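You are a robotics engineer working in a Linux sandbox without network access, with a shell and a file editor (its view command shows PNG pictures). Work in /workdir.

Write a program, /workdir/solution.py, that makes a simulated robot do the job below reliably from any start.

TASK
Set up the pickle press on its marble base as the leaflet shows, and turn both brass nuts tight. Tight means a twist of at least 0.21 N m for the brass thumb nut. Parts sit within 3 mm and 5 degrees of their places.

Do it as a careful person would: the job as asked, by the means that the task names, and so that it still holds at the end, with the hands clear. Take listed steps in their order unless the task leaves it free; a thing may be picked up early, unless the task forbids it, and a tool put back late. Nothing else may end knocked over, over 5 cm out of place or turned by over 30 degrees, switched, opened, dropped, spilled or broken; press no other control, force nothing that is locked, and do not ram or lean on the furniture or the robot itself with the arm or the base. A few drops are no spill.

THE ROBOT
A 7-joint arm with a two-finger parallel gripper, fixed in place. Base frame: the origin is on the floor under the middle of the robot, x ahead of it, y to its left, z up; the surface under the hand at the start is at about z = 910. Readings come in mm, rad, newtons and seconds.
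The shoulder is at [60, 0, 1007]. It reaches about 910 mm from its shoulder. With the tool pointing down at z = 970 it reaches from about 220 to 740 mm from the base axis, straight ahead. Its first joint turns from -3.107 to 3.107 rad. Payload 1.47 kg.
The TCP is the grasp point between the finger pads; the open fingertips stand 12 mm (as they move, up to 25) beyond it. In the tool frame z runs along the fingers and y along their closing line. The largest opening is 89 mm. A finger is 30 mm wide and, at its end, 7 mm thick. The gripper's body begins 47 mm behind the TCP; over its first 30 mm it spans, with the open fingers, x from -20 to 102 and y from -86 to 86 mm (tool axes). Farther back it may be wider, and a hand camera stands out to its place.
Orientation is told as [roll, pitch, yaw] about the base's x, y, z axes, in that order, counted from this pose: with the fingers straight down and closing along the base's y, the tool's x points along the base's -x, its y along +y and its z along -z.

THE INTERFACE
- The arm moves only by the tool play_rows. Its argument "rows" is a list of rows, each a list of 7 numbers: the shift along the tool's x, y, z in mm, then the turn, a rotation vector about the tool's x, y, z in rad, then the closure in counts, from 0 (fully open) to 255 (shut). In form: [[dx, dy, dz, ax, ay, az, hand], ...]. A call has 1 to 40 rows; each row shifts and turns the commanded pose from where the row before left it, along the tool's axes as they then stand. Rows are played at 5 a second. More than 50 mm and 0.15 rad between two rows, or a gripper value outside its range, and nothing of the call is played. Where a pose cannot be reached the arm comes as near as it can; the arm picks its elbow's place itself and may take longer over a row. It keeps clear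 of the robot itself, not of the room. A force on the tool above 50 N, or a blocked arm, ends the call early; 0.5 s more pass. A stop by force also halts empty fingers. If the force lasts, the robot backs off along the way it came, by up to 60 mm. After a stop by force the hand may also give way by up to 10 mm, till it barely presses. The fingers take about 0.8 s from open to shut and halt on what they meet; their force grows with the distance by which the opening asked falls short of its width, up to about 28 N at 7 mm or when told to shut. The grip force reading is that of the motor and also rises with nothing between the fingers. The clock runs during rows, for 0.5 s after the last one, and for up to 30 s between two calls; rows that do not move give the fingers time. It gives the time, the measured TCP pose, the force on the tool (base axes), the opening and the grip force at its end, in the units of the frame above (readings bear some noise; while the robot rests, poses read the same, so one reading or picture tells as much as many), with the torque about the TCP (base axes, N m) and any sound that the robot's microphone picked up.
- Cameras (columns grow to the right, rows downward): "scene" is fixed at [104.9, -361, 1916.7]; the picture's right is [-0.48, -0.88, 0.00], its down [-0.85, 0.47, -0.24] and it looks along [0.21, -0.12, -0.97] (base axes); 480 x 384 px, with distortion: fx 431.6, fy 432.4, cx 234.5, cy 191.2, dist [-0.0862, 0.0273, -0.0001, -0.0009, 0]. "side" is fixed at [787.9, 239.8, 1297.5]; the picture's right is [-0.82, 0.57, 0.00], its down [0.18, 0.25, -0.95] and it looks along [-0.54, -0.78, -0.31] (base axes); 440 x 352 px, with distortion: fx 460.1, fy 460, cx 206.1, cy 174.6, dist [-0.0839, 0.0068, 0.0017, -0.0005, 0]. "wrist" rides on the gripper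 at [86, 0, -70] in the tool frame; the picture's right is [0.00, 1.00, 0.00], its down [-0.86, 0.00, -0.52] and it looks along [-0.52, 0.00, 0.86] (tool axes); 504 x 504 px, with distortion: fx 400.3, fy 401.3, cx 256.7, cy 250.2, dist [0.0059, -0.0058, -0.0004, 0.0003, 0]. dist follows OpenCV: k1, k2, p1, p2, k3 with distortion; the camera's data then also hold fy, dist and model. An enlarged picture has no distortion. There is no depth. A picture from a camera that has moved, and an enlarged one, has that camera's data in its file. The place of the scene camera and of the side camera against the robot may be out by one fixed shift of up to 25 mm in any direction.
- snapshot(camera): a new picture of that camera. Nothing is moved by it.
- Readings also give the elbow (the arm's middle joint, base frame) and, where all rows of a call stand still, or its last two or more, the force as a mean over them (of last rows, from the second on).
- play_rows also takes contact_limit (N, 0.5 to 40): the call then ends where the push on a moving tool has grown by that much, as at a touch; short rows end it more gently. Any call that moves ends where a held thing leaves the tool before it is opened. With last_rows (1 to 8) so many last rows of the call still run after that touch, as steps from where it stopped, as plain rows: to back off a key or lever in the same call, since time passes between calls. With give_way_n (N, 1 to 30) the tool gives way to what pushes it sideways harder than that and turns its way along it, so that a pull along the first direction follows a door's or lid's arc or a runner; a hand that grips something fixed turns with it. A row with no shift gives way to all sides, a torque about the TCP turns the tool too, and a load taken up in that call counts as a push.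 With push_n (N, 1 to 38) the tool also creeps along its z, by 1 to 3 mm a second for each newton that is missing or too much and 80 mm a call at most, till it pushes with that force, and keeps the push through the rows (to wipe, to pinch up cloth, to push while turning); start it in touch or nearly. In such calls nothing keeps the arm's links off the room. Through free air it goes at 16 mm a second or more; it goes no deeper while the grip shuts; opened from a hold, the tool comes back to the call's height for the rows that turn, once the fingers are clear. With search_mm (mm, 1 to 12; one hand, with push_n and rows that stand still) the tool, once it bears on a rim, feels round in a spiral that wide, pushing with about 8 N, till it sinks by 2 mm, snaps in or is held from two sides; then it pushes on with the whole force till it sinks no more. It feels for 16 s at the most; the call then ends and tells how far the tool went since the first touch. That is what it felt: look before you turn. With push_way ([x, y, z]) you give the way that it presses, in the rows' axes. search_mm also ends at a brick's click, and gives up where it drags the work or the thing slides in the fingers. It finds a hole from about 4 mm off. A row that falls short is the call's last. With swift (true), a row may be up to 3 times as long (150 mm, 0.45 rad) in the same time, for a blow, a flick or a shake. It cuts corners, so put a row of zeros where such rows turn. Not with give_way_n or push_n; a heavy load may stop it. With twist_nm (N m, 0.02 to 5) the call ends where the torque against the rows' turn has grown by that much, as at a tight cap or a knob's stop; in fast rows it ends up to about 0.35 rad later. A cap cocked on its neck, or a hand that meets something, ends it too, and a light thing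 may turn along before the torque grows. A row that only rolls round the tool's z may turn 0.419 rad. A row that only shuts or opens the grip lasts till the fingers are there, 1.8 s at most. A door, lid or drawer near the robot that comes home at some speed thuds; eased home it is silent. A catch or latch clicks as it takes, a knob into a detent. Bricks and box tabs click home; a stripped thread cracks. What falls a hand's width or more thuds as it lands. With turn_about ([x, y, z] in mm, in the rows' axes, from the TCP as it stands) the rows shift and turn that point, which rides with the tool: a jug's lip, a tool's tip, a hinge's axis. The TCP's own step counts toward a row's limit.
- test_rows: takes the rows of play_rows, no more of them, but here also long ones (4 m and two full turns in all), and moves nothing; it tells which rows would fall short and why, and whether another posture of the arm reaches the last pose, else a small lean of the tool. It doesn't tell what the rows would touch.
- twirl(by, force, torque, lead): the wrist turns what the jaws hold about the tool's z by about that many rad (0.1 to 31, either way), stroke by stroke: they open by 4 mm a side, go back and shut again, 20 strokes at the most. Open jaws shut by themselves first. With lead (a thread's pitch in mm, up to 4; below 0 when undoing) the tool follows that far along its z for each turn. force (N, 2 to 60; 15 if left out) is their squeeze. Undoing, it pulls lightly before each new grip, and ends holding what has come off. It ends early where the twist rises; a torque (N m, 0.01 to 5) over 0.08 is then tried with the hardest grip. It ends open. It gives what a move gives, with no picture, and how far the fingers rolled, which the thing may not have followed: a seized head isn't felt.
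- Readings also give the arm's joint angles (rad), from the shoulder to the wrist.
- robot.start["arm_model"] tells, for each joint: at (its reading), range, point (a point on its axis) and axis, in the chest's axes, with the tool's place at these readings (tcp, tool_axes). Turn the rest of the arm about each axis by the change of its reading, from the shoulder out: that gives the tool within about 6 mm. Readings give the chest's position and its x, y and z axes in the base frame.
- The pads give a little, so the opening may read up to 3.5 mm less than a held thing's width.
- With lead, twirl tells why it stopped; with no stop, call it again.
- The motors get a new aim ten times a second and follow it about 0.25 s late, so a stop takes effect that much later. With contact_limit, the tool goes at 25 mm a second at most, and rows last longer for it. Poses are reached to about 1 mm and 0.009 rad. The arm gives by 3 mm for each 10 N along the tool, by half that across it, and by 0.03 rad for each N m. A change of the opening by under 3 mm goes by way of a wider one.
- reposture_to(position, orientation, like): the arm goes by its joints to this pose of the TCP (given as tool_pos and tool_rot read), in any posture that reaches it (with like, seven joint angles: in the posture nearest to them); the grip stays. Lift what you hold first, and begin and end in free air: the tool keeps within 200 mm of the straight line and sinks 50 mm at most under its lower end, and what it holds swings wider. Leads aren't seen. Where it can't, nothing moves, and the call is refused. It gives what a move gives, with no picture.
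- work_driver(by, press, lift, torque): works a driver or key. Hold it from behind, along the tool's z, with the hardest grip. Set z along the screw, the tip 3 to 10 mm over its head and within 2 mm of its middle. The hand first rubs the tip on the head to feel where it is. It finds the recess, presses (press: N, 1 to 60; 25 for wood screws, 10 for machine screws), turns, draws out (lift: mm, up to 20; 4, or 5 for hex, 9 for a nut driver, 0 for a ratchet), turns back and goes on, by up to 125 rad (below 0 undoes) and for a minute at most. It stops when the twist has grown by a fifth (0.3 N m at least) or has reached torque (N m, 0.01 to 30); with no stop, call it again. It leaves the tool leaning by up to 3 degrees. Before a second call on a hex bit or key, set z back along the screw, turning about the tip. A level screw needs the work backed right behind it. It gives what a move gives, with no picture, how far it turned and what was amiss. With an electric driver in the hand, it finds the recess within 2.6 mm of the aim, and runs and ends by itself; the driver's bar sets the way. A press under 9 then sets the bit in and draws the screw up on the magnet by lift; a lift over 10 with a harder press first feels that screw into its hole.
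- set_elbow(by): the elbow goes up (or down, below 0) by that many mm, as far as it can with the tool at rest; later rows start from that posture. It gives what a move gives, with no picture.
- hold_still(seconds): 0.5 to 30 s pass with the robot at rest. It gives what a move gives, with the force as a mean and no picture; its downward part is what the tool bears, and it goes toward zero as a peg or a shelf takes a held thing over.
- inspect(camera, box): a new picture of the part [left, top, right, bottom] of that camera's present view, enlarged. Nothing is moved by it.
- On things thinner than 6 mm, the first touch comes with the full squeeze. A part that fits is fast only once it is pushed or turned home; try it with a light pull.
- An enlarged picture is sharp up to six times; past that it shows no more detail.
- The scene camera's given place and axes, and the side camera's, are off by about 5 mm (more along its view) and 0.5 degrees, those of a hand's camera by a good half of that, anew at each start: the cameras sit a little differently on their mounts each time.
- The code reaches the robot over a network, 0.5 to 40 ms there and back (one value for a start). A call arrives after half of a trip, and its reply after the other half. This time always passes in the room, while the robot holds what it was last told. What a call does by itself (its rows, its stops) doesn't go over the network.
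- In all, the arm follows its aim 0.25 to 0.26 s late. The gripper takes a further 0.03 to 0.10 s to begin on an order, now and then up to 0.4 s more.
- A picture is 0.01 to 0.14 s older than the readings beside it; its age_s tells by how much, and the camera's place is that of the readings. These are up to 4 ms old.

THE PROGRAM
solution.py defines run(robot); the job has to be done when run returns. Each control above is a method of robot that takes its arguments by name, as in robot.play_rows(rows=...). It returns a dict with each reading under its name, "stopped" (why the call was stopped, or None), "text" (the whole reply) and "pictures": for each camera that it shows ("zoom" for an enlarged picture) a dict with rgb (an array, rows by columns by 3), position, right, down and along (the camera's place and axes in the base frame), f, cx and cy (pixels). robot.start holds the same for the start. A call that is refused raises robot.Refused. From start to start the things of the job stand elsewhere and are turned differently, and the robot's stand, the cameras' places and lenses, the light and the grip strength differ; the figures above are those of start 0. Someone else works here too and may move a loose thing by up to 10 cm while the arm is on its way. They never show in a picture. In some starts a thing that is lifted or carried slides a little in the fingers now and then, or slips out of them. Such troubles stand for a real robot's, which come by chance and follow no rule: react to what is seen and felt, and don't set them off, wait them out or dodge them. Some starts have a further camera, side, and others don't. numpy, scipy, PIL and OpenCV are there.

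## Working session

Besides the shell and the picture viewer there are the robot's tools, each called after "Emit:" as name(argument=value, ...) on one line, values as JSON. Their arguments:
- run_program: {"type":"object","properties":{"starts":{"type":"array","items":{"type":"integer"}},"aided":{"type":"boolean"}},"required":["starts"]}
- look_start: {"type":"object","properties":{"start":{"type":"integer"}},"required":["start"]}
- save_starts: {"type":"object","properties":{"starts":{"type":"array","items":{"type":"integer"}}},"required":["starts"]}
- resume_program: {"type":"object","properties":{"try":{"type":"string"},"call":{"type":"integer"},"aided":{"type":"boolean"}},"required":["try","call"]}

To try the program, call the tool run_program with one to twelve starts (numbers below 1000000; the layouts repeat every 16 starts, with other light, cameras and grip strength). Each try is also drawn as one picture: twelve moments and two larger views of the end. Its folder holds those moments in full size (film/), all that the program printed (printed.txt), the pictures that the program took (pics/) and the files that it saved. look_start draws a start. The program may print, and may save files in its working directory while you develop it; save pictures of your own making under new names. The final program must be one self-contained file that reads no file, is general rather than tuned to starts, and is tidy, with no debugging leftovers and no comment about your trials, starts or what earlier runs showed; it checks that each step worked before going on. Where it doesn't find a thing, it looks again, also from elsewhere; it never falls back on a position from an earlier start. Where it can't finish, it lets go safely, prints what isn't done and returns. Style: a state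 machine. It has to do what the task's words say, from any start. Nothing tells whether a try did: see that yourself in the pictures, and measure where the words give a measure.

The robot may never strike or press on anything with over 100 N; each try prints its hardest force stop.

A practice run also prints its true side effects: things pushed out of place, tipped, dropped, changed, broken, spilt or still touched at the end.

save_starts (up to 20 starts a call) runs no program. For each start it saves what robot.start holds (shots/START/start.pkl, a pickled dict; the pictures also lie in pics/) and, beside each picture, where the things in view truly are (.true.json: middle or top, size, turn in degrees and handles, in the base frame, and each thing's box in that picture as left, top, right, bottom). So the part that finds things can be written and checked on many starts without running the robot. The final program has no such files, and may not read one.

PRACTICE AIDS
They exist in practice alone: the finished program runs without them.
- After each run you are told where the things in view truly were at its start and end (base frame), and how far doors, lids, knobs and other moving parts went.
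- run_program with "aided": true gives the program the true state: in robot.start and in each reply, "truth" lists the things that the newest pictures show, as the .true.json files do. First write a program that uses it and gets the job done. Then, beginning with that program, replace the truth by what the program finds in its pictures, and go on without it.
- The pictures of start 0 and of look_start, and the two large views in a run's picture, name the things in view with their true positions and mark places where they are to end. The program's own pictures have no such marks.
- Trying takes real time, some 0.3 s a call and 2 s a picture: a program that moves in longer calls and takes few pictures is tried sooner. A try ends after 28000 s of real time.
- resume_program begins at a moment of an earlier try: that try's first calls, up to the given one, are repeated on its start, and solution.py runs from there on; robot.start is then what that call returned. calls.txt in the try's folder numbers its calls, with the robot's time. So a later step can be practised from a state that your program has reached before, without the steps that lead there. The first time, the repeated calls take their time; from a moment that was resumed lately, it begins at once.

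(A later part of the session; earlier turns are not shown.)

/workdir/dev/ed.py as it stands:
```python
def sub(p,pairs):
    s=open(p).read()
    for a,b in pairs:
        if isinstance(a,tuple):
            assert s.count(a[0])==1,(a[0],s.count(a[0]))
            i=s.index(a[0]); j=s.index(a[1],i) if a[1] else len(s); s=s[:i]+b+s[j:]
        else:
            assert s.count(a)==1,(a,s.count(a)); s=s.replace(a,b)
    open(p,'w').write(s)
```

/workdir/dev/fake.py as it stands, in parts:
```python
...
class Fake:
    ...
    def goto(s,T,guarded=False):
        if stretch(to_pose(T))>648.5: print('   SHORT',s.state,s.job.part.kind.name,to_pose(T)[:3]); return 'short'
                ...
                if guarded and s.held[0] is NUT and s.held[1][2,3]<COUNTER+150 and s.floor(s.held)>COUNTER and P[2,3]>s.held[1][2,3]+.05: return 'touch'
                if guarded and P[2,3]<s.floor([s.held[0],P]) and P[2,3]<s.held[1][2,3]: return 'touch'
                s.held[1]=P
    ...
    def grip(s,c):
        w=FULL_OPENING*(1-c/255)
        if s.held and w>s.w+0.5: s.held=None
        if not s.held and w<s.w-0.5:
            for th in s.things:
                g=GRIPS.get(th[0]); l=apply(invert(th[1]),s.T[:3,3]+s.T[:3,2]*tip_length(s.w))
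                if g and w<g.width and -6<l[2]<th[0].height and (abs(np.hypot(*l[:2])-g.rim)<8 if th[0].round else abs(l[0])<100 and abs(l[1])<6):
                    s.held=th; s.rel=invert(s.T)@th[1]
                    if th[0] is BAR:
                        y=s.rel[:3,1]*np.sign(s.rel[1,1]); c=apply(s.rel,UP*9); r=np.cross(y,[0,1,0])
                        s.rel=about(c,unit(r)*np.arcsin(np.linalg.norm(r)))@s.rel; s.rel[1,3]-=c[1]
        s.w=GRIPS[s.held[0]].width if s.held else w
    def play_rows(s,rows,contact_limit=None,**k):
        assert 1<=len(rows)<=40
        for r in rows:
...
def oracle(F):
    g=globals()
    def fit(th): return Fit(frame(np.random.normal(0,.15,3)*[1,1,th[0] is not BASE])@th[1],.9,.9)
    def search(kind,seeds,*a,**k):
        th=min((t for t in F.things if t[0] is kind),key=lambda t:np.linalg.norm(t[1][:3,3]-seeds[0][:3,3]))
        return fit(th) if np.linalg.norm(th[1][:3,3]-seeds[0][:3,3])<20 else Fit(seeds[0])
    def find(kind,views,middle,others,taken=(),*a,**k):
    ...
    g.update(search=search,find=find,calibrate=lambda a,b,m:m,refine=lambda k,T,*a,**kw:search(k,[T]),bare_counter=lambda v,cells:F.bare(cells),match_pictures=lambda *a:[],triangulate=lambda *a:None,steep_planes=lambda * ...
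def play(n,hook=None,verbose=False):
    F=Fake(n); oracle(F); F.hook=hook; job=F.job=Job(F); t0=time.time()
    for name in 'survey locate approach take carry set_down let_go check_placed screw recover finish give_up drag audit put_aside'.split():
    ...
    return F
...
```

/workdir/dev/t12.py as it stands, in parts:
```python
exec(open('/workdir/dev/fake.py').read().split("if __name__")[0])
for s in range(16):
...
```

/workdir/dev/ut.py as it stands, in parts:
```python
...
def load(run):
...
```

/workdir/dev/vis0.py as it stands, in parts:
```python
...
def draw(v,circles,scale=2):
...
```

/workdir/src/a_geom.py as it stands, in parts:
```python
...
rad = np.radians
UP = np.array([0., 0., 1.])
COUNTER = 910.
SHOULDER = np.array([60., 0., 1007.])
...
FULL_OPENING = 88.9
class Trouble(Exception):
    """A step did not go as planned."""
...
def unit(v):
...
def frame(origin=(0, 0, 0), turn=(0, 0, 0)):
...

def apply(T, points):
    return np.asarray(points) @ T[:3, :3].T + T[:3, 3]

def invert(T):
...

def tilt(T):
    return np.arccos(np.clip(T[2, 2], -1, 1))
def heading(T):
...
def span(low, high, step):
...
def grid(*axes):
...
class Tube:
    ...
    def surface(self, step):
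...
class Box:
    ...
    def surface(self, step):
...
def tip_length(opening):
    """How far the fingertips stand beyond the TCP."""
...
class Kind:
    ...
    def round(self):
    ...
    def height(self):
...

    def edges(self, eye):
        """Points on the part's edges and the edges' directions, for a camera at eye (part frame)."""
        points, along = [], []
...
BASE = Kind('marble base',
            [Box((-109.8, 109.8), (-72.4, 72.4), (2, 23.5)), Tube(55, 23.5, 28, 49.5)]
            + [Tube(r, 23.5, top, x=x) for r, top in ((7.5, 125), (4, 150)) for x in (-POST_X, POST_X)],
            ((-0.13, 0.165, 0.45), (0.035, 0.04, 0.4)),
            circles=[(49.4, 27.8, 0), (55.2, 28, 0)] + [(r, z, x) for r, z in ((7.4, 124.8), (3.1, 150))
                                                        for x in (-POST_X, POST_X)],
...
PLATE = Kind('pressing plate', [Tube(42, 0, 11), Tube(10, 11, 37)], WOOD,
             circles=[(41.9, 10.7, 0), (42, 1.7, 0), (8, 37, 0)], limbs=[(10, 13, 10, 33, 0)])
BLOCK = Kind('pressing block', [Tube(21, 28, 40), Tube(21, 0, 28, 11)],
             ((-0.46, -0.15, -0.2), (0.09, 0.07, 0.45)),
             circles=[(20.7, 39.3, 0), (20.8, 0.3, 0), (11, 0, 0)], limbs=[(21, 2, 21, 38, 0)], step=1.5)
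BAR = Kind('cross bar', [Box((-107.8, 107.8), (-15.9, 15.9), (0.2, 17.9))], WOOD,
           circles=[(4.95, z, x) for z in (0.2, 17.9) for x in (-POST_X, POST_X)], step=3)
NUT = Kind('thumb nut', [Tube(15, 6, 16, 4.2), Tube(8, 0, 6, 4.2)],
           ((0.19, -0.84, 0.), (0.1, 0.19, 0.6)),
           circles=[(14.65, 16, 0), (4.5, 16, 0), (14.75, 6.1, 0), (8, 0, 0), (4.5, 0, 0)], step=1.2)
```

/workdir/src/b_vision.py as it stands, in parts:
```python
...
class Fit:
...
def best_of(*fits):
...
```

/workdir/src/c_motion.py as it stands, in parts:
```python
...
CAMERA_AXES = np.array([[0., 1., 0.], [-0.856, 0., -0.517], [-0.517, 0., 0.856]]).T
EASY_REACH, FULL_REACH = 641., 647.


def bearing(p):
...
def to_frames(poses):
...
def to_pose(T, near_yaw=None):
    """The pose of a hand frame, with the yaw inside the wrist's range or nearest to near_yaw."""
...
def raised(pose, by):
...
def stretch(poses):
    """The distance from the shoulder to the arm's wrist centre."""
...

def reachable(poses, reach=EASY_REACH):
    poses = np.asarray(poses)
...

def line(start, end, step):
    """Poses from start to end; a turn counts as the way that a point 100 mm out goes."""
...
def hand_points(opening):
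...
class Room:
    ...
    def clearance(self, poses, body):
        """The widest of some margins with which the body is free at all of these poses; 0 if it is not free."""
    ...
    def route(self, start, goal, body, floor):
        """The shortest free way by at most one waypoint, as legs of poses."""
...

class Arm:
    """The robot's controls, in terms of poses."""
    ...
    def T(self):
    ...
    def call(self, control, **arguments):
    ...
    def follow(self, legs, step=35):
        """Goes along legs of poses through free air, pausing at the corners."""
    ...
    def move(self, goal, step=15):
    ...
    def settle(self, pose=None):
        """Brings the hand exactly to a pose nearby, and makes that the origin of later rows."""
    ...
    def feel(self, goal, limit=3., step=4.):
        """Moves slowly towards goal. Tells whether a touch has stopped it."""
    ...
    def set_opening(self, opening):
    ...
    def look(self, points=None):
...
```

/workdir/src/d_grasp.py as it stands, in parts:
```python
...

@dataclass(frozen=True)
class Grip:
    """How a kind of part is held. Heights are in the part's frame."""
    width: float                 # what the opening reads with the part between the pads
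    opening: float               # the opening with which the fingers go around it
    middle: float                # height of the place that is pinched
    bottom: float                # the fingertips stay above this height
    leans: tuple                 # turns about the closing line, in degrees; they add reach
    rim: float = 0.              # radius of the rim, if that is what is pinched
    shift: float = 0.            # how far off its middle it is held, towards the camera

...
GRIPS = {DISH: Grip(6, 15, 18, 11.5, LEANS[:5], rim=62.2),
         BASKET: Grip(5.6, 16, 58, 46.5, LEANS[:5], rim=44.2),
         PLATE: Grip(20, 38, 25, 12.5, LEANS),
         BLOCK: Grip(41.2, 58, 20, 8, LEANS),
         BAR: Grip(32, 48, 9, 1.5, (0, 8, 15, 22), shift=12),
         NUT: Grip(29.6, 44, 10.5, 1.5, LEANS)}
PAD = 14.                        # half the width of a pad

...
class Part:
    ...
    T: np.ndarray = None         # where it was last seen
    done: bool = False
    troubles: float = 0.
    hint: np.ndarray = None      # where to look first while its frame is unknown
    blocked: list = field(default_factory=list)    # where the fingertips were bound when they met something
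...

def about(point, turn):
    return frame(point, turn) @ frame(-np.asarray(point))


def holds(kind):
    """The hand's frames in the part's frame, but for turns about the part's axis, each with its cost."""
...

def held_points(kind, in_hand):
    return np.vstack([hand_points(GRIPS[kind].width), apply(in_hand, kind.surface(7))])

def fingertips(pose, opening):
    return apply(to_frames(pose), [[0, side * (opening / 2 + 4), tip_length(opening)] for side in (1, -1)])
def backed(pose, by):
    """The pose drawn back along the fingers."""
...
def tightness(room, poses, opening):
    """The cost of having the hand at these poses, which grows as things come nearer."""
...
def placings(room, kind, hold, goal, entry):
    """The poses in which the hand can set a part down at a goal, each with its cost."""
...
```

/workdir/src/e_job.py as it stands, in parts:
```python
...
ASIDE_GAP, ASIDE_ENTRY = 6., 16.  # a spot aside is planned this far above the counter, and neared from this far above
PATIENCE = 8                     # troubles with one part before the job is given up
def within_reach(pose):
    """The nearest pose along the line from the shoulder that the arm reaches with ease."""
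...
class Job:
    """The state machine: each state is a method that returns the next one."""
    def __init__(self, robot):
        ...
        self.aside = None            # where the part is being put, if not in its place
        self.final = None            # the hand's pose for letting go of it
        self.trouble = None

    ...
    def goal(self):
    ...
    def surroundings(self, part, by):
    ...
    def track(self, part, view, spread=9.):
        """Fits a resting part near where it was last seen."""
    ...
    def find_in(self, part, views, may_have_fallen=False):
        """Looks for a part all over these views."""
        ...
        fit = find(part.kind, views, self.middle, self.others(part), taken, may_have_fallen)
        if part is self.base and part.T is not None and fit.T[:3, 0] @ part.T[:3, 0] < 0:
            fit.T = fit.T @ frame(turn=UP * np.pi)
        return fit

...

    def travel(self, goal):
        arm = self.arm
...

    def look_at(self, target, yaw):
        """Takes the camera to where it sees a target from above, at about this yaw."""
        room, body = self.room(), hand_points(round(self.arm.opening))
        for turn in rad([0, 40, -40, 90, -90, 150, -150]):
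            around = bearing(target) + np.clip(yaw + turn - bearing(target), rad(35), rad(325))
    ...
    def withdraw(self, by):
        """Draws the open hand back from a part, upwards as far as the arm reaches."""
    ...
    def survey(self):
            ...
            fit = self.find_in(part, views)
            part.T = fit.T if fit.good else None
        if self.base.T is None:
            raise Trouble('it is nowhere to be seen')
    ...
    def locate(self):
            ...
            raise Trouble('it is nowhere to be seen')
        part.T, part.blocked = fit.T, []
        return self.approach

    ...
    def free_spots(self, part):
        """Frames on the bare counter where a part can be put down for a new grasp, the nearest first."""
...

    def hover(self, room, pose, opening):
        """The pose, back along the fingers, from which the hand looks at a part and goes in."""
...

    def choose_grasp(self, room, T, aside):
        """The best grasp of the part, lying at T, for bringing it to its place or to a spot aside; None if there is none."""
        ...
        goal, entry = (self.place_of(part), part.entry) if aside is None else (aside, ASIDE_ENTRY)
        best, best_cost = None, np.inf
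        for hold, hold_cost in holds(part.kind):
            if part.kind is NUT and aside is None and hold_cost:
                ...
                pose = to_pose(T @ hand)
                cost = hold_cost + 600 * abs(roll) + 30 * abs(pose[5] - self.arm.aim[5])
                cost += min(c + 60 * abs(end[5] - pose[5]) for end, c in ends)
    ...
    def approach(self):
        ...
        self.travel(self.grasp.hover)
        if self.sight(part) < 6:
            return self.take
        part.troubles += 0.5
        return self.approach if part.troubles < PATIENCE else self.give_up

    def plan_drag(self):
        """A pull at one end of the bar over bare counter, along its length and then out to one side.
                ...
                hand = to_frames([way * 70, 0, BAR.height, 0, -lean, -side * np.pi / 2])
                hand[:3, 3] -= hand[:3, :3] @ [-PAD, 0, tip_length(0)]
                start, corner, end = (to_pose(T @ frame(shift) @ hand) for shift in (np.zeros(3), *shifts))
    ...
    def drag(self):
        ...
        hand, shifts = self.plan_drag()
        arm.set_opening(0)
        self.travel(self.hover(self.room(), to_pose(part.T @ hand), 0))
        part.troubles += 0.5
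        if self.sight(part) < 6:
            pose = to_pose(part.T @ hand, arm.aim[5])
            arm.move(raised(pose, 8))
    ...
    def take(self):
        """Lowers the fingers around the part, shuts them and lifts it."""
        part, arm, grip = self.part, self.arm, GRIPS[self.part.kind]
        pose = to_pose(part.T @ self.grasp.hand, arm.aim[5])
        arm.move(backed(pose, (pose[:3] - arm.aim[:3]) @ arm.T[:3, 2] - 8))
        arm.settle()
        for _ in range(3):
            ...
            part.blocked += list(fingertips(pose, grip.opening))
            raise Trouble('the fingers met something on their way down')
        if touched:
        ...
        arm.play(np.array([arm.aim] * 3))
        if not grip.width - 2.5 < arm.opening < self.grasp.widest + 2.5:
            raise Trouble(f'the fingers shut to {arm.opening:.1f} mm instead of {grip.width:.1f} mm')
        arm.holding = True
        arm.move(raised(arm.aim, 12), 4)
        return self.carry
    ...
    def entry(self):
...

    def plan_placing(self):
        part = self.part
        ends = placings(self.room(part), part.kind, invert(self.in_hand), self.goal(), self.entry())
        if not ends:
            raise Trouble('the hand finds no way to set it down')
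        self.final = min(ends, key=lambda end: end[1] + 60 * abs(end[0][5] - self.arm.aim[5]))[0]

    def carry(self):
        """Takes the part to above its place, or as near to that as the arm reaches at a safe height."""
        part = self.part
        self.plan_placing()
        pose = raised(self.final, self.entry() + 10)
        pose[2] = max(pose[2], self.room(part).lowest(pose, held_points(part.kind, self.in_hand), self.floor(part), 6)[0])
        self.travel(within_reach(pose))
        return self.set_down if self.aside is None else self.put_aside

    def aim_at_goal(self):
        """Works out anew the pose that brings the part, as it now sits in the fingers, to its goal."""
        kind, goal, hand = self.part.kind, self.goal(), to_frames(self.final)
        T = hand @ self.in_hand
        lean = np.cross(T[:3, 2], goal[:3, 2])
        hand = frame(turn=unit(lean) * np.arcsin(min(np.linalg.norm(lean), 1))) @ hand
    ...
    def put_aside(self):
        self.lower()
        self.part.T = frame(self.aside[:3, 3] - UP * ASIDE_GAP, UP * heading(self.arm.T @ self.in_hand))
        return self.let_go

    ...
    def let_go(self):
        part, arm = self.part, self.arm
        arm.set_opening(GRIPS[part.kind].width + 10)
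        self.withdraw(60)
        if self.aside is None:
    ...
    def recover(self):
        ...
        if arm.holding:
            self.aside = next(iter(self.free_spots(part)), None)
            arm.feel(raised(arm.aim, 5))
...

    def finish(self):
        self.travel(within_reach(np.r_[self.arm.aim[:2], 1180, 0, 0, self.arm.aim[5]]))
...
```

```bash
cd /workdir && cat > dev/ik.py <<'E'
exec(open('/workdir/dev/ut.py').read())
M=pickle.load(open('/workdir/shots/0/start.pkl','rb'))['arm_model']
Q0,RG,PT,AX=(np.array(M[k]) for k in('at','range','point','axis')); PT=PT+[0,0,1007]
T0=np.eye(4); T0[:3,:3]=np.array(M['tool_axes']).T; T0[:3,3]=np.array(M['tcp'])+[0,0,1007]
def fk(q,pts=False):
    A=np.eye(4); P=[]
    for i in range(7):
        P.append(apply(A,PT[i])); A=A@about(PT[i],unit(AX[i])*(q[i]-Q0[i]))
    return (A@T0,np.array(P)) if pts else A@T0
def ik(T,q):
    q=q.copy()
    for _ in range(60):
        F=fk(q); e=np.r_[(T-F)[:3,3]/300,Rotation.from_matrix(T[:3,:3]@F[:3,:3].T).as_rotvec()]
        if np.abs(e).max()<2e-4: break
        J=np.array([(lambda G:np.r_[(G-F)[:3,3]/300,Rotation.from_matrix(G[:3,:3]@F[:3,:3].T).as_rotvec()])(fk(q+1e-5*d))/1e-5 for d in np.eye(7)]).T
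        q=np.clip(q+J.T@np.linalg.solve(J@J.T+1e-4*np.eye(6),e),RG[:,0],RG[:,1])
    return q,np.abs(e).max()
if __name__=='__main__':
    b=rad(-45)
    for r in (340,380,420,460,500,560):
        for dy in (0,30):
            p0=np.r_[60+r*np.cos(b),r*np.sin(b),1060,0,0,b+np.pi+rad(dy)]
            q=np.array([b,0,0,1.3,0,1.3,0.]); q,_=ik(to_frames(p0),q); worst=0
            for lean,z in ((-60,1060),(-60,935),(-60,1000),(30,1000),(30,935)):
                p1=p0.copy(); p1[4]=-rad(lean); p1[2]=z
                for p in line(p0,p1,10): q1,e=ik(to_frames(p),q); worst=max(worst,np.abs(q1-q).max()); q=q1
                p0=p1
                if z==935: P=fk(q,True)[1]; print(r,dy,lean,'q',q,'err %.3f'%e,'step %.2f'%worst,'wrist r,z',np.hypot(P[5,0]-60,P[5,1]).round(),P[5,2].round(),'stretch',stretch(p1).round())
E
python dev/ik.py
```

```text
340 0 -60 q [-1.97 -0.75  0.8   3.16 -0.85 -1.    0.81] err 0.090 step 0.42 wrist r,z 132.0 1029.0 stretch 89.0
340 0 30 q [-3.05 -0.98  1.8   1.65 -2.51 -1.66  2.41] err 0.132 step 0.42 wrist r,z 514.0 1121.0 stretch 436.0
340 30 -60 q [-0.33 -1.07 -0.82  3.16  0.65  0.04 -1.51] err 0.014 step 0.09 wrist r,z 125.0 1056.0 stretch 122.0
340 30 30 q [-0.96 -0.    0.31  2.13 -0.19  1.51 -0.33] err 0.000 step 0.10 wrist r,z 384.0 1185.0 stretch 422.0
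380 0 -60 q [-0.79 -0.3   0.    3.16 -0.   -0.78  0.  ] err 0.024 step 0.16 wrist r,z 134.0 996.0 stretch 129.0
380 0 30 q [-0.79  0.17 -0.    1.91 -0.    1.58  0.  ] err 0.000 step 0.21 wrist r,z 438.0 1187.0 stretch 473.0
380 30 -60 q [ 0.02 -1.   -1.01  3.03  0.76 -0.15 -1.62] err 0.000 step 0.10 wrist r,z 164.0 1062.0 stretch 158.0
380 30 30 q [-0.88  0.13  0.23  1.97 -0.22  1.54 -0.32] err 0.000 step 0.14 wrist r,z 424.0 1185.0 stretch 458.0
420 0 -60 q [-0.79 -0.15  0.    3.04 -0.   -0.79  0.  ] err 0.000 step 0.18 wrist r,z 168.0 993.0 stretch 169.0
420 0 30 q [-0.79  0.3  -0.    1.74 -0.    1.63 -0.  ] err 0.000 step 0.21 wrist r,z 478.0 1187.0 stretch 510.0
420 30 -60 q [ 0.32 -1.02 -1.14  2.85  1.04 -0.28 -1.91] err 0.000 step 0.14 wrist r,z 214.0 1080.0 stretch 196.0
420 30 30 q [-0.84  0.26  0.19  1.8  -0.24  1.58 -0.32] err 0.000 step 0.21 wrist r,z 464.0 1185.0 stretch 495.0
460 0 -60 q [-0.79 -0.04  0.    2.91 -0.   -0.78 -0.  ] err 0.000 step 0.18 wrist r,z 208.0 993.0 stretch 209.0
460 0 30 q [-0.79  0.44 -0.    1.53 -0.    1.69 -0.  ] err 0.000 step 0.20 wrist r,z 518.0 1187.0 stretch 548.0
460 30 -60 q [-0.14 -0.31 -0.76  2.61  1.83  0.41 -2.39] err 0.000 step 0.20 wrist r,z 277.0 1106.0 stretch 234.0
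460 30 30 q [-0.69  0.39  0.02  1.62 -0.21  1.62 -0.37] err 0.000 step 0.30 wrist r,z 503.0 1184.0 stretch 532.0
500 0 -60 q [-0.79  0.06  0.    2.77  0.   -0.74 -0.  ] err 0.000 step 0.18 wrist r,z 248.0 993.0 stretch 249.0
500 0 30 q [-0.79  0.6  -0.    1.29 -0.    1.78 -0.  ] err 0.000 step 0.19 wrist r,z 558.0 1187.0 stretch 586.0
500 30 -60 q [-0.47 -0.11 -0.45  2.5   1.86  0.56 -2.32] err 0.000 step 0.21 wrist r,z 313.0 1103.0 stretch 273.0
500 30 30 q [-0.64  0.54 -0.06  1.4  -0.18  1.69 -0.41] err 0.000 step 0.25 wrist r,z 543.0 1184.0 stretch 570.0
560 0 -60 q [-0.79  0.21  0.    2.56  0.   -0.67 -0.  ] err 0.000 step 0.17 wrist r,z 308.0 993.0 stretch 309.0
560 0 30 q [-0.79  1.25  0.    0.14 -0.    2.28  0.  ] err 0.000 step 1.23 wrist r,z 618.0 1187.0 stretch 643.0
560 30 -60 q [-0.76  0.08 -0.14  2.3   1.86  0.58 -2.27] err 0.000 step 0.22 wrist r,z 369.0 1101.0 stretch 331.0
560 30 30 q [-0.63  0.83 -0.11  0.92 -0.15  1.87 -0.47] err 0.000 step 0.40 wrist r,z 602.0 1183.0 stretch 627.0
```

```bash
cd /workdir && cat > dev/ik2.py <<'E'
exec(open('/workdir/dev/ik.py').read().split("if __name__")[0])
b=rad(-45)
for r in (340,420,500):
    for dy in (60,90,120,150):
        p0=np.r_[60+r*np.cos(b),r*np.sin(b),1060,0,0,b+np.pi]
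        q=np.array([b,0,0,1.3,0,1.3,0.]); q,_=ik(to_frames(p0),q); worst=0
        for lean,z in ((0,1060),(-60,1060),(-60,935),(-60,1000),(30,1000),(30,935)):
            p1=p0.copy(); p1[4]=-rad(lean); p1[2]=z; p1[5]=b+np.pi+rad(dy)
            for p in line(p0,p1,10): q1,e=ik(to_frames(p),q); worst=max(worst,np.abs(q1-q).max()); q=q1
            p0=p1
            if z==935: P=fk(q,True)[1]; print(r,dy,lean,'q',q,'err %.3f'%e,'step %.2f'%worst,'wrist z',P[5,2].round(),'stretch',stretch(p1).round(),round(np.linalg.norm(P[5]-SHOULDER)),'yawest',np.degrees(q[0]+q[2]-q[6]-b).round())
E
python dev/ik2.py
```

```text
340 60 -60 q [-0.26 -0.77 -1.07  2.81  0.59  0.74 -1.93] err 0.000 step 0.09 wrist z 1081.0 stretch 228.0 237 yawest 79.0
340 60 30 q [-0.61 -0.12  0.07  2.28 -0.37  1.38 -0.66] err 0.000 step 0.09 wrist z 1179.0 stretch 382.0 386 yawest 52.0
340 90 -60 q [-0.24 -0.01 -1.1   2.37  0.82  1.53 -2.5 ] err 0.000 step 0.09 wrist z 1111.0 stretch 342.0 362 yawest 111.0
340 90 30 q [-0.51 -0.3   0.03  2.48 -0.53  1.18 -1.01] err 0.000 step 0.09 wrist z 1169.0 stretch 324.0 332 yawest 75.0
340 120 -60 q [-0.45  0.36 -0.83  1.99  0.69  1.92 -2.82] err 0.000 step 0.09 wrist z 1121.0 stretch 439.0 455 yawest 133.0
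340 120 30 q [-0.43 -0.51 -0.08  2.69 -0.69  0.95 -1.4 ] err 0.000 step 0.11 wrist z 1155.0 stretch 259.0 271 yawest 96.0
340 150 -60 q [-0.5   0.5  -0.6   1.73  0.41  2.06 -3.05] err 0.000 step 0.10 wrist z 1124.0 stretch 505.0 511 yawest 157.0
340 150 30 q [-0.53 -0.71 -0.14  2.88 -0.7   0.65 -1.99] err 0.000 step 0.10 wrist z 1133.0 stretch 205.0 217 yawest 121.0
420 60 -60 q [-0.53 -0.14 -0.69  2.52  1.19  1.07 -2.29] err 0.000 step 0.09 wrist z 1102.0 stretch 292.0 321 yawest 106.0
420 60 30 q [-0.62  0.13  0.04  1.99 -0.39  1.41 -0.7 ] err 0.000 step 0.11 wrist z 1178.0 stretch 453.0 457 yawest 52.0
420 90 -60 q [-0.79  0.23 -0.49  2.11  0.95  1.59 -2.47] err 0.000 step 0.10 wrist z 1110.0 stretch 407.0 428 yawest 113.0
420 90 30 q [-0.57 -0.04  0.03  2.22 -0.56  1.16 -1.04] err 0.000 step 0.10 wrist z 1168.0 stretch 392.0 399 yawest 74.0
420 120 -60 q [-0.85  0.51 -0.36  1.68  0.71  1.93 -2.66] err 0.000 step 0.10 wrist z 1117.0 stretch 509.0 522 yawest 128.0
420 120 30 q [-0.59 -0.22  0.01  2.46 -0.68  0.85 -1.44] err 0.000 step 0.11 wrist z 1154.0 stretch 326.0 337 yawest 94.0
420 150 -60 q [-0.79  0.72 -0.29  1.3   0.44  2.17 -2.9 ] err 0.000 step 0.11 wrist z 1122.0 stretch 581.0 585 yawest 150.0
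420 150 30 q [-0.67 -0.36 -0.05  2.65 -0.67  0.5  -2.01] err 0.000 step 0.11 wrist z 1132.0 stretch 273.0 284 yawest 119.0
500 60 -60 q [-0.95  0.12 -0.21  2.26  1.3   1.12 -2.27] err 0.000 step 0.11 wrist z 1101.0 stretch 362.0 391 yawest 109.0
500 60 30 q [-0.63  0.39  0.04  1.64 -0.4   1.48 -0.75] err 0.000 step 0.12 wrist z 1177.0 stretch 526.0 529 yawest 54.0
500 90 -60 q [-1.13  0.41 -0.07  1.82  0.94  1.54 -2.34] err 0.000 step 0.10 wrist z 1104.0 stretch 477.0 493 yawest 111.0
500 90 30 q [-0.63  0.21  0.06  1.93 -0.57  1.2  -1.09] err 0.000 step 0.11 wrist z 1166.0 stretch 464.0 470 yawest 75.0
500 120 -60 q [-1.14  0.75  0.04  1.27  0.65  1.94 -2.43] err 0.000 step 0.10 wrist z 1108.0 stretch 582.0 589 yawest 122.0
500 120 30 q [-0.7   0.03  0.08  2.19 -0.68  0.85 -1.48] err 0.000 step 0.12 wrist z 1152.0 stretch 398.0 408 yawest 95.0
500 150 -60 q [-3.05 -2.02  3.05 -0.05  2.41 -1.66 -3.05] err 1.907 step 6.06 wrist z 769.0 stretch 657.0 632 yawest 220.0
500 150 30 q [ 1.37 -2.02 -0.97  2.35 -2.21  2.29 -1.85] err 0.000 step 6.06 wrist z 1138.0 stretch 347.0 366 yawest 174.0
```

```bash
cd /workdir && cp -r src src_v2 && cat > /tmp/e1.py <<'E'
exec(open('/workdir/dev/ed.py').read())
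sub('src/c_motion.py',[
("EASY_REACH, FULL_REACH = 641., 647.\n","EASY_REACH, FULL_REACH = 641., 647.\nSTEEP = rad(35)                  # from this pitch on, the fingers must point across the arm's line\n"),
(("def reachable(","def line("),'''def reachable(poses, reach=EASY_REACH, leeway=rad(28)):
    poses = np.asarray(poses)
    twist, radius = np.abs(poses[..., 5] - bearing(poses) - np.pi), np.hypot(poses[..., 0], poses[..., 1])
    across = (np.abs(twist - np.pi / 2) < leeway) & (radius > 400)
    return (stretch(poses) < reach) & (twist < rad(168)) & (radius > 260) & ((poses[..., 4] < STEEP) | across)


'''),
])
sub('src/d_grasp.py',[
("PAD = 14.  ","""FALLEN_GRIPS = {PLATE: Grip(83.6, FULL_OPENING, 5.5), BLOCK: GRIPS[BLOCK], BAR: Grip(18, 36, 9), NUT: GRIPS[NUT]}
PAD = 14.  """),
("    bottom: float                # the fingertips stay above this height\n    leans: tuple                 #","    bottom: float = 0.           # the fingertips stay above this height\n    leans: tuple = ()            #"),
(("@dataclass\nclass Grasp:","def about("),'''@dataclass
class Grasp:
    grip: Grip
    hand: np.ndarray             # the hand's frame in the part's frame
    in_hand: np.ndarray          # the part's frame in the tool frame, once the fingers have shut
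    back: np.ndarray             # the step from the grasp to the pose from which the hand goes in
    cocked: float = 0.           # by how much the opening may then read more than the grip's width


'''),
(("def held_points(","def fingertips("),'''def turnings(kind, T, turn):
    """Grasps with which a fallen part is turned towards upright by at most this angle.

    Gives the hand's pose, and its roll and pitch for letting go. The bar is only rolled until it drops flat.
    """
    grip, top = FALLEN_GRIPS[kind], T[:2, 2]
    turn, yaws = min(turn, tilt(T)), [np.arctan2(top[1], top[0])]
    if not kind.round:
        ways = [((0, 0, heading(T) + back), (roll, 0)) for back in (0, np.pi) for roll in rad([45, -45])]
    elif turn:
        yaws = yaws if np.linalg.norm(top) > 0.15 else rad(np.arange(0, 360, 15))
        pitches = span(max(turn - rad(30), 0), min(turn, rad(60)) + 1e-6, rad(15))
        ways = [((0, pitch, yaw), (0, pitch - turn)) for pitch in pitches for yaw in yaws]
    else:
        others = np.arange(0, 360, 180 if np.linalg.norm(top) > 0.15 else 30)
        ways = [((0, pitch, yaws[0] + other), (0, pitch)) for pitch in rad([0, -12, 12, -24]) for other in rad(others)]
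    steps = grid(span(-12, 12, 1), [0.], span(0, 14, 1))      # of the fingertips' middle from the pinched place
    for angles, release in ways:
        hand = to_frames([*apply(T, UP * grip.middle), *angles]) @ frame(-UP * tip_length(grip.width))
        part, hold = apply(invert(hand) @ T, kind.surface(3)), np.minimum(steps[:, 2], PAD - np.abs(steps[:, 0]))
        for up, least in ((hand[2, :3], 1.5), (to_frames([0, 0, 0, *release, 0])[2, :3], -2)):
            hold[steps @ up + (hand_points(grip.width) @ up).min() < (part @ up).min() + least] = 0
        if hold.max() >= 2:
            yield to_pose(hand @ frame(steps[hold.argmax()])), release


'''),
])
sub('src/a_geom.py',[
("def tilt(T):","def angle(T):\n    return Rotation.from_matrix(T[:3, :3]).magnitude()\n\n\ndef tilt(T):"),
("    def edges(self, eye):\n","""    def nearest(self, T, other):
        \"\"\"Of the frames in which the part looks as it does at T, the one most like the other.\"\"\"
        if self.round:
            turn = invert(T) @ other
            return T @ frame(turn=UP * np.arctan2(turn[1, 0] - turn[0, 1], turn[0, 0] + turn[1, 1]))
        turns = np.pi * np.array([[0, 0, 0], UP, [1, 0, 0], [0, 1, 0]])[:4 if self is BAR else 2]
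        return min((T @ about(UP * self.height / 2, turn) for turn in turns), key=lambda like: angle(invert(like) @ other))

    def edges(self, eye):
"""),
("def apply(T, points):","def about(point, turn):\n    return frame(point, turn) @ frame(-np.asarray(point))\n\n\ndef apply(T, points):"),
])
sub('src/d_grasp.py',[("def about(point, turn):\n    return frame(point, turn) @ frame(-np.asarray(point))\n\n\n","")])
sub('src/e_job.py',[
("        self.final = None            # the hand's pose for letting go of it\n","        self.taken = None            # the hand's pose when it took the part\n        self.final = None            # the hand's pose for letting go of it\n"),
("""        if part is self.base and part.T is not None and fit.T[:3, 0] @ part.T[:3, 0] < 0:
            fit.T = fit.T @ frame(turn=UP * np.pi)
""","""        fit.T = part.kind.nearest(fit.T, np.eye(4) if part.T is None else part.T)
"""),
(("    def travel(self, goal):","    def look_at("),'''    def body(self):
        """Points on the hand and on what it holds, in the tool frame."""
        points = hand_points(round(self.arm.opening))
        return np.vstack([points, apply(self.in_hand, self.part.kind.surface(7))]) if self.arm.holding else points

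    def travel(self, goal):
        """Goes to a pose by a free way. A steep pitch is taken up and given up on the spot."""
        arm, held = self.arm, self.part if self.arm.holding else None
        room, floor, body = self.room(held), self.floor(held), self.body()
        stops = [pose * [1, 1, 1, 1, 0, 1] for pose in (arm.aim, goal) if pose[4] > STEEP]
        for stop in stops:
            stop[2] = max(stop[2], room.lowest(stop, body, floor)[0])
        for stop in stops + [goal]:
            arm.follow(room.route(arm.aim, stop, body, floor), 28 if arm.holding else 35)
        arm.settle(goal)

'''),
("        room, body = self.room(), hand_points(round(self.arm.opening))\n        for turn","        room, body = self.room(), self.body()\n        for turn"),
(("    def hover(self, room","    def choose_grasp("),'''    def way_back(self, room, pose, opening, draw=backed):
        """The step from a grasp to the pose from which the hand looks at the part and goes in; None if there is none."""
        poses = np.array([draw(pose, by) for by in range(45, 160, 5)])
        free = poses[:, 2] >= room.lowest(poses, hand_points(opening), self.floor(), margin=6, above=25)
        return poses[free.argmax()] - pose if free.any() and reachable(poses[free.argmax()]) else None

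'''),
(("                cost = hold_cost + 600 * abs(roll)","    def plan_drag("),'''                cost = hold_cost + 600 * abs(roll) + 30 * abs(pose[5] - self.arm.aim[5]) + self.repeats(pose, grip)
                cost += min(c + 60 * abs(end[5] - pose[5]) for end, c in ends)
                cost += 500 * max(np.hypot(*pose[3:5]) - rad(23), 0)
                if cost >= best_cost or np.hypot(*pose[3:5]) > STEEP or not reachable([pose, raised(pose, 60)]).all():
                    continue
                points = apply(to_frames(pose), hand_points(grip.opening))
                covered = room.covered(points)
                cost += np.inf if (roll and covered > 0.3) or points[:, 2].min() < support - 0.5 else 150 * covered
                cost += tightness(room, [backed(pose, by) for by in (0, 25, 50)], grip.opening)
                back = self.way_back(room, pose, grip.opening) if cost < best_cost else None
                if back is not None:
                    held = about(UP * grip.middle, [roll / 2, 0, 0]) @ spin @ hold
                    best, best_cost = Grasp(grip, hand, invert(held), back, 18 * abs(np.sin(roll))), cost
        return best

    def repeats(self, pose, grip):
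        """The cost of taking the fingertips to where they have met something before."""
        return 400 * sum(np.linalg.norm(fingertips(pose, grip.opening) - tip, axis=1).min() < 18 for tip in self.part.blocked)

    def plan_pick(self):
        """Chooses the grasp, and with it whether the part goes to its place or first to a free spot."""
        room, self.final = self.room(self.part), None
        for self.aside in [None] + self.free_spots(self.part)[:9:4] if tilt(self.part.T) < rad(50) else []:
            self.grasp = self.choose_grasp(room, self.part.T, self.aside)
            if self.grasp:
                return True
        return self.part.kind in FALLEN_GRIPS and tilt(self.part.T) > rad(8) and self.plan_righting(room)

    def turning_grasps(self, room, T, turn):
        """The grasps that there is room for, of those that turn the part from T, each with its roll and pitch for letting go."""
        kind, grip, found = self.part.kind, FALLEN_GRIPS[self.part.kind], []
        for pose, release in turnings(kind, T, turn):
            back = self.way_back(room, pose, grip.opening, raised) if reachable(pose, leeway=rad(18)) else None
            if back is not None:
                hand = invert(T) @ to_frames(pose)
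                cost = tightness(room, [pose], grip.opening) + self.repeats(pose, grip) + 200 * abs(pose[4])
                found.append((cost + 30 * abs(pose[5] - self.arm.aim[5]), Grasp(grip, hand, invert(hand), back), release))
        return [way[1:] for way in sorted(found, key=lambda way: way[0]) if way[0] < np.inf]

    def plan_righting(self, room):
        """Plans a quarter turn of a fallen part onto a free spot, or else moves it to where that can be done."""
        kind, T, spots = self.part.kind, self.part.T, self.free_spots(self.part)
        for turn in (np.pi / 2, 0):
            for (self.grasp, release), self.aside in product(self.turning_grasps(room, T, turn)[:3], spots):
                grip, in_hand = self.grasp.grip, self.grasp.in_hand
                body = np.vstack([hand_points(grip.width), apply(in_hand, kind.surface(3))])
                for yaw in (bearing(self.aside[:3, 3]) + rad([90, 270]) if kind.round else heading(self.aside) + rad([0, 180])):
                    hand = to_frames([0, 0, 0, *release, yaw])
                    middle, lowest = apply(hand @ in_hand, UP * kind.height / 2), apply(hand, body)[:, 2].min()
                    self.final = to_pose(frame(self.aside[:3, 3] - [*middle[:2], lowest]) @ hand)
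                    after = to_frames(raised(self.final, -ASIDE_GAP)) @ in_hand
                    way = [self.final, raised(self.final, 60)]
                    if reachable(way).all() and room.clearance(way, hand_points(grip.opening)) == 12 and (
                            tilt(after) < rad(60) or not kind.round or self.turning_grasps(room, after, np.pi / 2)):
                        return True
        return False

    def sight(self, part):
        """Looks where the part lies, which should be where it was last seen."""
        arm = self.arm
        view = arm.look(self.surroundings(part, 14))
        fit = self.track(part, view)
        if not fit.sure:
            fit = best_of(fit, self.find_in(part, [view, arm.look()], part.dropped))
        if not fit.good:
            raise Trouble('it is no longer where it was')
        part.T = fit.T

    def go_over(self, hand, back):
        """Goes to where the hand starts in towards its frame on the part. Tells whether the part is still there."""
        part = self.part
        planned = part.T @ hand
        self.travel(to_pose(planned) + back)
        self.sight(part)
        change = invert(planned) @ part.T @ hand
        return np.linalg.norm(change[:3, 3]) < 6 and angle(change) < rad(5)

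    def once_more(self):
        self.part.troubles += 0.5
        return self.approach if self.part.troubles < PATIENCE else self.give_up

    def approach(self):
        """Plans a grasp and goes to just above the part."""
        part = self.part
        if (part.kind is BAR and len(part.blocked) >= 4) or not self.plan_pick():
            return self.drag
        self.arm.set_opening(self.grasp.grip.opening)
        return self.take if self.go_over(self.grasp.hand, self.grasp.back) else self.once_more

'''),
("        best, best_cost = None, np.inf\n        for hold","        best, best_cost, support = None, np.inf, apply(T, part.kind.surface(6))[:, 2].min()\n        for hold"),
("[-PAD, 0, tip_length(0)]","[PAD, 0, tip_length(0)]"),
(("        arm.set_opening(0)\n","            pose = to_pose(part.T @ hand, arm.aim[5])"),'''        back = self.way_back(self.room(), to_pose(part.T @ hand), 0)
        if back is None:
            raise Trouble('the hand finds no way to take it')
        arm.set_opening(0)
        if self.go_over(hand, back):
'''),
("            self.sight(part)\n        return self.approach if part.troubles < PATIENCE else self.give_up\n","            self.sight(part)\n        return self.once_more\n"),
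("""        part, arm, grip = self.part, self.arm, GRIPS[self.part.kind]
        pose = to_pose(part.T @ self.grasp.hand, arm.aim[5])
        arm.move(backed(pose, (pose[:3] - arm.aim[:3]) @ arm.T[:3, 2] - 8))
""","""        part, arm, grip = self.part, self.arm, self.grasp.grip
        pose = to_pose(part.T @ self.grasp.hand, arm.aim[5])
        arm.move(pose + self.grasp.back - 8 * unit(self.grasp.back))
"""),
("arm.opening < self.grasp.widest + 2.5","arm.opening < grip.width + self.grasp.cocked + 2.5"),
("        arm.holding = True\n","        arm.holding, self.taken = True, arm.aim\n"),
(("    def plan_placing(self):","    def aim_at_goal("),'''    def plan_placing(self):
        """Chooses the hand's pose for letting go of the part: at its goal, or failing that where it was taken."""
        part = self.part
        ends = placings(self.room(part), part.kind, invert(self.in_hand), self.goal(), self.entry())
        if ends:
            self.final = min(ends, key=lambda end: end[1] + 60 * abs(end[0][5] - self.arm.aim[5]))[0]
        else:
            self.final = raised(self.taken, ASIDE_GAP)
            self.aside = to_frames(self.final) @ self.in_hand

    def carry(self):
        """Takes the part to above its goal, or as near to that as the arm reaches at a safe height."""
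        part = self.part
        if self.final is None:
            self.plan_placing()
        pose = raised(self.final, self.entry() + 10)
        pose[2] = max(pose[2], self.room(part).lowest(pose, self.body(), self.floor(part), 6)[0])
        self.travel(within_reach(pose))
        return self.set_down if self.aside is None else self.put_aside

'''),
("""        self.part.T = frame(self.aside[:3, 3] - UP * ASIDE_GAP, UP * heading(self.arm.T @ self.in_hand))
""","""        T = self.arm.T @ self.in_hand
        self.part.T = T if tilt(T) > rad(20) else frame(self.aside[:3, 3] - UP * ASIDE_GAP, UP * heading(T))
        self.part.blocked = []
"""),
("        arm.set_opening(GRIPS[part.kind].width + 10)\n","        arm.set_opening(min(self.grasp.grip.width + 10, FULL_OPENING))\n"),
("        self.sight(part)\n        return self.approach\n","        self.sight(part)\n        return self.once_more\n"),
(("            self.aside = next(iter(self.free_spots(part)), None)","    def finish("),'''            self.aside, self.final = next(iter(self.free_spots(part)), None), None
            arm.feel(raised(arm.aim, 5))
            return self.carry
        part.hint = arm.pose[:3] if isinstance(self.trouble, Lost) or part.T is None else part.middle
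        if isinstance(self.trouble, Lost):
            part.T, part.dropped = None, True
            arm.call('hold_still', seconds=1.5)
        arm.set_opening(max(arm.opening, self.grasp.grip.opening if self.grasp else 0))
        self.withdraw(60)
        return self.approach if isinstance(self.trouble, Blocked) and not part.dropped else self.locate

'''),
("            raise Trouble('the fingers met something on their way down')","            raise Blocked('the fingers met something on their way down')"),
("        part.T, part.blocked = fit.T, []\n        return self.approach","        part.T = fit.T\n        return self.approach"),
])
sub('src/d_grasp.py',[("    done: bool = False\n","    done: bool = False\n    dropped: bool = False        # whether it may lie in any way\n")])
sub('src/c_motion.py',[('class Arm:','class Blocked(Trouble):\n    """The fingers did not get down around a part."""\n\n\nclass Arm:')])
E
python /tmp/e1.py && ./build.sh && grep -n "held_points\|\.hover\|widest" src/*.py
```

```text
1637 solution.py
src/c_motion.py:102:        """The widest of some margins with which the body is free at all of these poses; 0 if it is not free."""
src/c_motion.py:103:        widest = 0
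src/c_motion.py:107:            widest = margin
src/c_motion.py:108:        return widest
```

```bash
cd /workdir && cat > /tmp/e2.py <<'E'
exec(open('/workdir/dev/ed.py').read())
sub('dev/fake.py',[
("if guarded and P[2,3]<s.floor([s.held[0],P]) and P[2,3]<s.held[1][2,3]: return 'touch'","if guarded and min(apply(P,s.held[0].surface(3))[:,2].min(),apply(N,hand_points(round(s.w)))[:,2].min()+(s.floor([s.held[0],P])-COUNTER))<s.floor([s.held[0],P]) and P[2,3]<s.held[1][2,3]: return 'touch'"),
("        if s.held and w>s.w+0.5: s.held=None\n","""        if s.held and w>s.w+0.5:
            k,T=s.held; a=T[:3,2]
            if tilt(T)>rad(8):
                to=UP if a[2]>.5 else -UP if a[2]<-.9 or (k is BAR and a[2]<-.5) else a if k is PLATE else unit(a*[1,1,0]); c=np.cross(a,to)
                T=about(apply(T,UP*k.height/2),unit(c)*np.arcsin(np.linalg.norm(c)))@T; s.held[1]=frame(UP*(COUNTER-apply(T,k.surface(3))[:,2].min()))@T
            s.held=None
        if not s.held and w<s.w-0.5:
            for th in s.things:
                g=FALLEN_GRIPS.get(th[0])
                if g and w<g.width and rad(25)<tilt(th[1])<rad(179+9*th[0].round) and np.linalg.norm(apply(th[1],UP*g.middle)-apply(s.T,UP*tip_length(g.width)))<18:
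                    s.held=th; s.rel=invert(s.T)@th[1]; s.w=s.hw=g.width; print('      pinched',th[0].name,'tilt',round(np.degrees(tilt(th[1]))),'at',apply(s.rel,UP*g.middle)-UP*tip_length(g.width),'hand',np.degrees(to_pose(s.T)[3:]-[0,0,bearing(s.T[:3,3])]).round())
"""),
("                    s.held=th; s.rel=invert(s.T)@th[1]\n","                    s.held=th; s.rel=invert(s.T)@th[1]; s.hw=g.width\n"),
("s.w=GRIPS[s.held[0]].width if s.held else w","s.w=s.hw if s.held else w"),
("    def fit(th): return Fit(frame(np.random.normal(0,.15,3)*[1,1,th[0] is not BASE])@th[1],.9,.9)","    def fit(th,like=np.eye(4)): return Fit(frame(np.random.normal(0,.15,3)*[1,1,th[0] is not BASE])@th[0].nearest(th[1],like),.9,.9)"),
("        return fit(th) if np.linalg.norm(th[1][:3,3]-seeds[0][:3,3])<20 else Fit(seeds[0])","        f=fit(th,seeds[0]); return f if np.linalg.norm(f.T[:3,3]-seeds[0][:3,3])<20 and angle(invert(f.T)@seeds[0])<rad(25) else Fit(seeds[0])"),
("def play(n,hook=None,verbose=False):\n    F=Fake(n); oracle(F);","def play(n,hook=None,verbose=False,setup=None):\n    F=Fake(n); setup and setup(F); oracle(F);"),
])
E
python /tmp/e2.py && cat > dev/fake2.py <<'E'
# fallen parts in the kinematic stand-in
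exec(open('/workdir/dev/fake.py').read().split("if __name__")[0])
def setup(F):
    rng=np.random.default_rng(seed)
    for th in F.things:
        k,T=th; t={NUT:rng.choice([180,90,40,180]),BLOCK:rng.choice([90,180]),PLATE:rng.choice([141,0]),BAR:rng.choice([90,0])}.get(k)
        if not t or (k is BAR and (T[2,3]<COUNTER+5 or seed%16 in(0,1,11))): continue
        az=rng.uniform(0,6.3); ax=np.array([np.cos(az),np.sin(az),0]) if k.round else T[:3,0]
        N=about(apply(T,UP*k.height/2),ax*rad(t))@T; th[1]=frame(UP*(T[2,3]-apply(N,k.surface(3))[:,2].min()))@N
        print('  ',k.name,t,end='')
    print()
for seed in [int(a) for a in sys.argv[1:] if a!='-v']: play(seed%16,verbose='-v' in sys.argv,setup=setup)
E
timeout 550 python dev/fake2.py 3 5 12 2>&1 | cut -c1-330 | tail -60
```

```text
   pressing plate 141   pressing block 90   thumb nut 180   thumb nut 90
pressing plate: the hand finds no way to take it
pressing plate: the hand finds no way to take it
pressing plate: the hand finds no way to take it
pressing plate: the hand finds no way to take it
pressing plate: the hand finds no way to take it
pressing plate: the hand finds no way to take it
pressing plate: the hand finds no way to take it
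pressing plate: the hand finds no way to take it
Not done: pressing plate, pressing block, cross bar, thumb nut, thumb nut
layout 3: sim 153s calls 105 pics 38 cpu 13s; tight: [('set_down', 'dish', 3.0, 'base'), ('set_down', 'basket', 4.5, 'base'), ('let_go', 'basket', 3.2, 'base')]
   pressing plate 141   pressing block 180   thumb nut 180   thumb nut 40
      pinched pressing plate tilt 141 at [  0.03   0.12 -14.1 ] hand [  0.  12. 175.]
      pinched pressing plate tilt 141 at [ -0.15   0.03 -14.19] hand [  0.  60. 269.]
      pinched pressing block tilt 180 at [  0.17  -0.05 -14.01] hand [  0.   0. 159.]
      pinched pressing block tilt 180 at [ -0.9   -0.15 -12.09] hand [ -0.  60. 276.]
      pinched pressing block tilt 90 at [ -1.36   0.01 -13.  ] hand [  0.  60. 271.]
      pinched thumb nut tilt 180 at [ 9.88  0.14 -3.95] hand [  0.   0. 123.]
      pinched thumb nut tilt 180 at [-12.16   0.08  -1.91] hand [  0.  60. 257.]
      pinched thumb nut tilt 90 at [-1.96 -0.07 -4.03] hand [  0.  60. 273.]
      pinched thumb nut tilt 40 at [-0.3  -0.03 -3.96] hand [  5. -18. 182.]
The press is set up and both nuts are tight.
layout 5: sim 642s calls 287 pics 87 cpu 24s; tight: [('set_down', 'dish', 4.9, 'base'), ('take', 'block', 1.7, 'counter'), ('put_aside', 'block', 0.6, 'counter'), ('let_go', 'block', 1.7, 'counter'), ('set_down', 'block', 3.1, 'plate'), ('set_down', 'bar', 1.9, 'block'), ('let_go', 'bar', 2.7, 'block'), ('take', 'nut', 1.7, 'co
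   pressing block 180   cross bar 90   thumb nut 90   thumb nut 40
      pinched pressing block tilt 180 at [  0.06   0.23 -14.16] hand [  0.   0. 236.]
      pinched pressing block tilt 180 at [  0.3   -0.13 -14.06] hand [ 0.  0. 90.]
      pinched pressing block tilt 180 at [ -1.03  -0.15 -11.74] hand [ 0. 60. 82.]
      pinched pressing block tilt 90 at [ -0.88   0.18 -12.92] hand [  0.  60. 271.]
cross bar: the hand finds no way to take it
cross bar: the hand finds no way to take it
cross bar: the hand finds no way to take it
cross bar: the hand finds no way to take it
cross bar: the hand finds no way to take it
cross bar: the hand finds no way to take it
cross bar: the hand finds no way to take it
cross bar: the hand finds no way to take it
Not done: cross bar, thumb nut, thumb nut
layout 12: sim 295s calls 199 pics 64 cpu 27s; tight: [('set_down', 'dish', 2.9, 'base'), ('set_down', 'basket', 4.6, 'dish'), ('set_down', 'plate', 3.5, 'basket'), ('take', 'block', 2.0, 'counter'), ('put_aside', 'block', 2.5, 'counter'), ('let_go', 'block', 2.0, 'counter')]
```

```bash
cd /workdir && cat > /tmp/d1.py <<'E'
exec(open('/workdir/dev/fake2.py').read().split("for seed in [")[0])
seed=12
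_p=Job.plan_righting
def p(self,room):
    r=_p(self,room); k=self.part.kind
    print(k.name,r,self.part.T[:3,3],[len(list(turnings(k,self.part.T,t))) for t in (np.pi/2,0)],[len(self.turning_grasps(room,self.part.T,t)) for t in (np.pi/2,0)],len(self.free_spots(self.part)),self.final)
    if not r:
        for pose,rel in turnings(k,self.part.T,1.6): print(pose,rel,reachable(pose),tightness(room,[pose],36))
        raise SystemExit
    return r
Job.plan_righting=p
play(12,setup=setup)
E
python /tmp/d1.py 2>&1 | cut -c1-250
```

```text
   pressing block 180   cross bar 90   thumb nut 90   thumb nut 40
pressing block True [ 511.04 -210.17  962.  ] [48, 48] [0, 36] 18 [ 329.66 -223.12  945.72    0.      0.      0.88]
      pinched pressing block tilt 180 at [ -0.25  -0.03 -14.01] hand [  0.   0. 326.]
pressing block True [ 329.84 -222.96  950.26] [48, 48] [0, 42] 18 [ 329.66 -223.12  945.72    0.      0.      0.88]
      pinched pressing block tilt 180 at [ -0.37   0.27 -14.06] hand [ 0.  0. 90.]
pressing block True [ 329.47 -222.73  949.96] [48, 48] [0, 42] 18 [ 329.66 -223.12  945.72    0.      0.      0.88]
      pinched pressing block tilt 180 at [  0.02   0.14 -14.  ] hand [ 0.  0. 90.]
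pressing block True [ 329.49 -223.    950.12] [48, 48] [0, 42] 18 [ 329.66 -223.12  945.72    0.      0.      0.88]
      pinched pressing block tilt 180 at [ -0.22  -0.03 -13.92] hand [ 0.  0. 90.]
pressing block True [ 329.97 -223.13  949.95] [48, 48] [2, 42] 18 [337.74 213.08 946.65   0.    -0.52   5.35]
      pinched pressing block tilt 180 at [ -1.15  -0.03 -11.9 ] hand [ 0. 60. 83.]
pressing block True [329.74 223.53 930.97] [2, 8] [2, 8] 18 [377.35  41.41 945.28   0.    -0.52   1.72]
      pinched pressing block tilt 90 at [ -0.15  -0.35 -13.22] hand [ -0.  60. 272.]
cross bar False [ 529.76 -294.02  945.82] [4, 4] [4, 4] 19 [331.46 207.32 944.96   0.79   0.     4.45]
[ 532.76 -303.02  959.78    0.      0.      0.  ] (np.float64(0.7853981633974483), 0) True 0
[ 532.76 -303.02  959.78    0.      0.      0.  ] (np.float64(-0.7853981633974483), 0) True 0
[ 526.76 -303.02  959.78    0.      0.      3.14] (np.float64(0.7853981633974483), 0) True 0
[ 526.76 -303.02  959.78    0.      0.      3.14] (np.float64(-0.7853981633974483), 0) True 0
```

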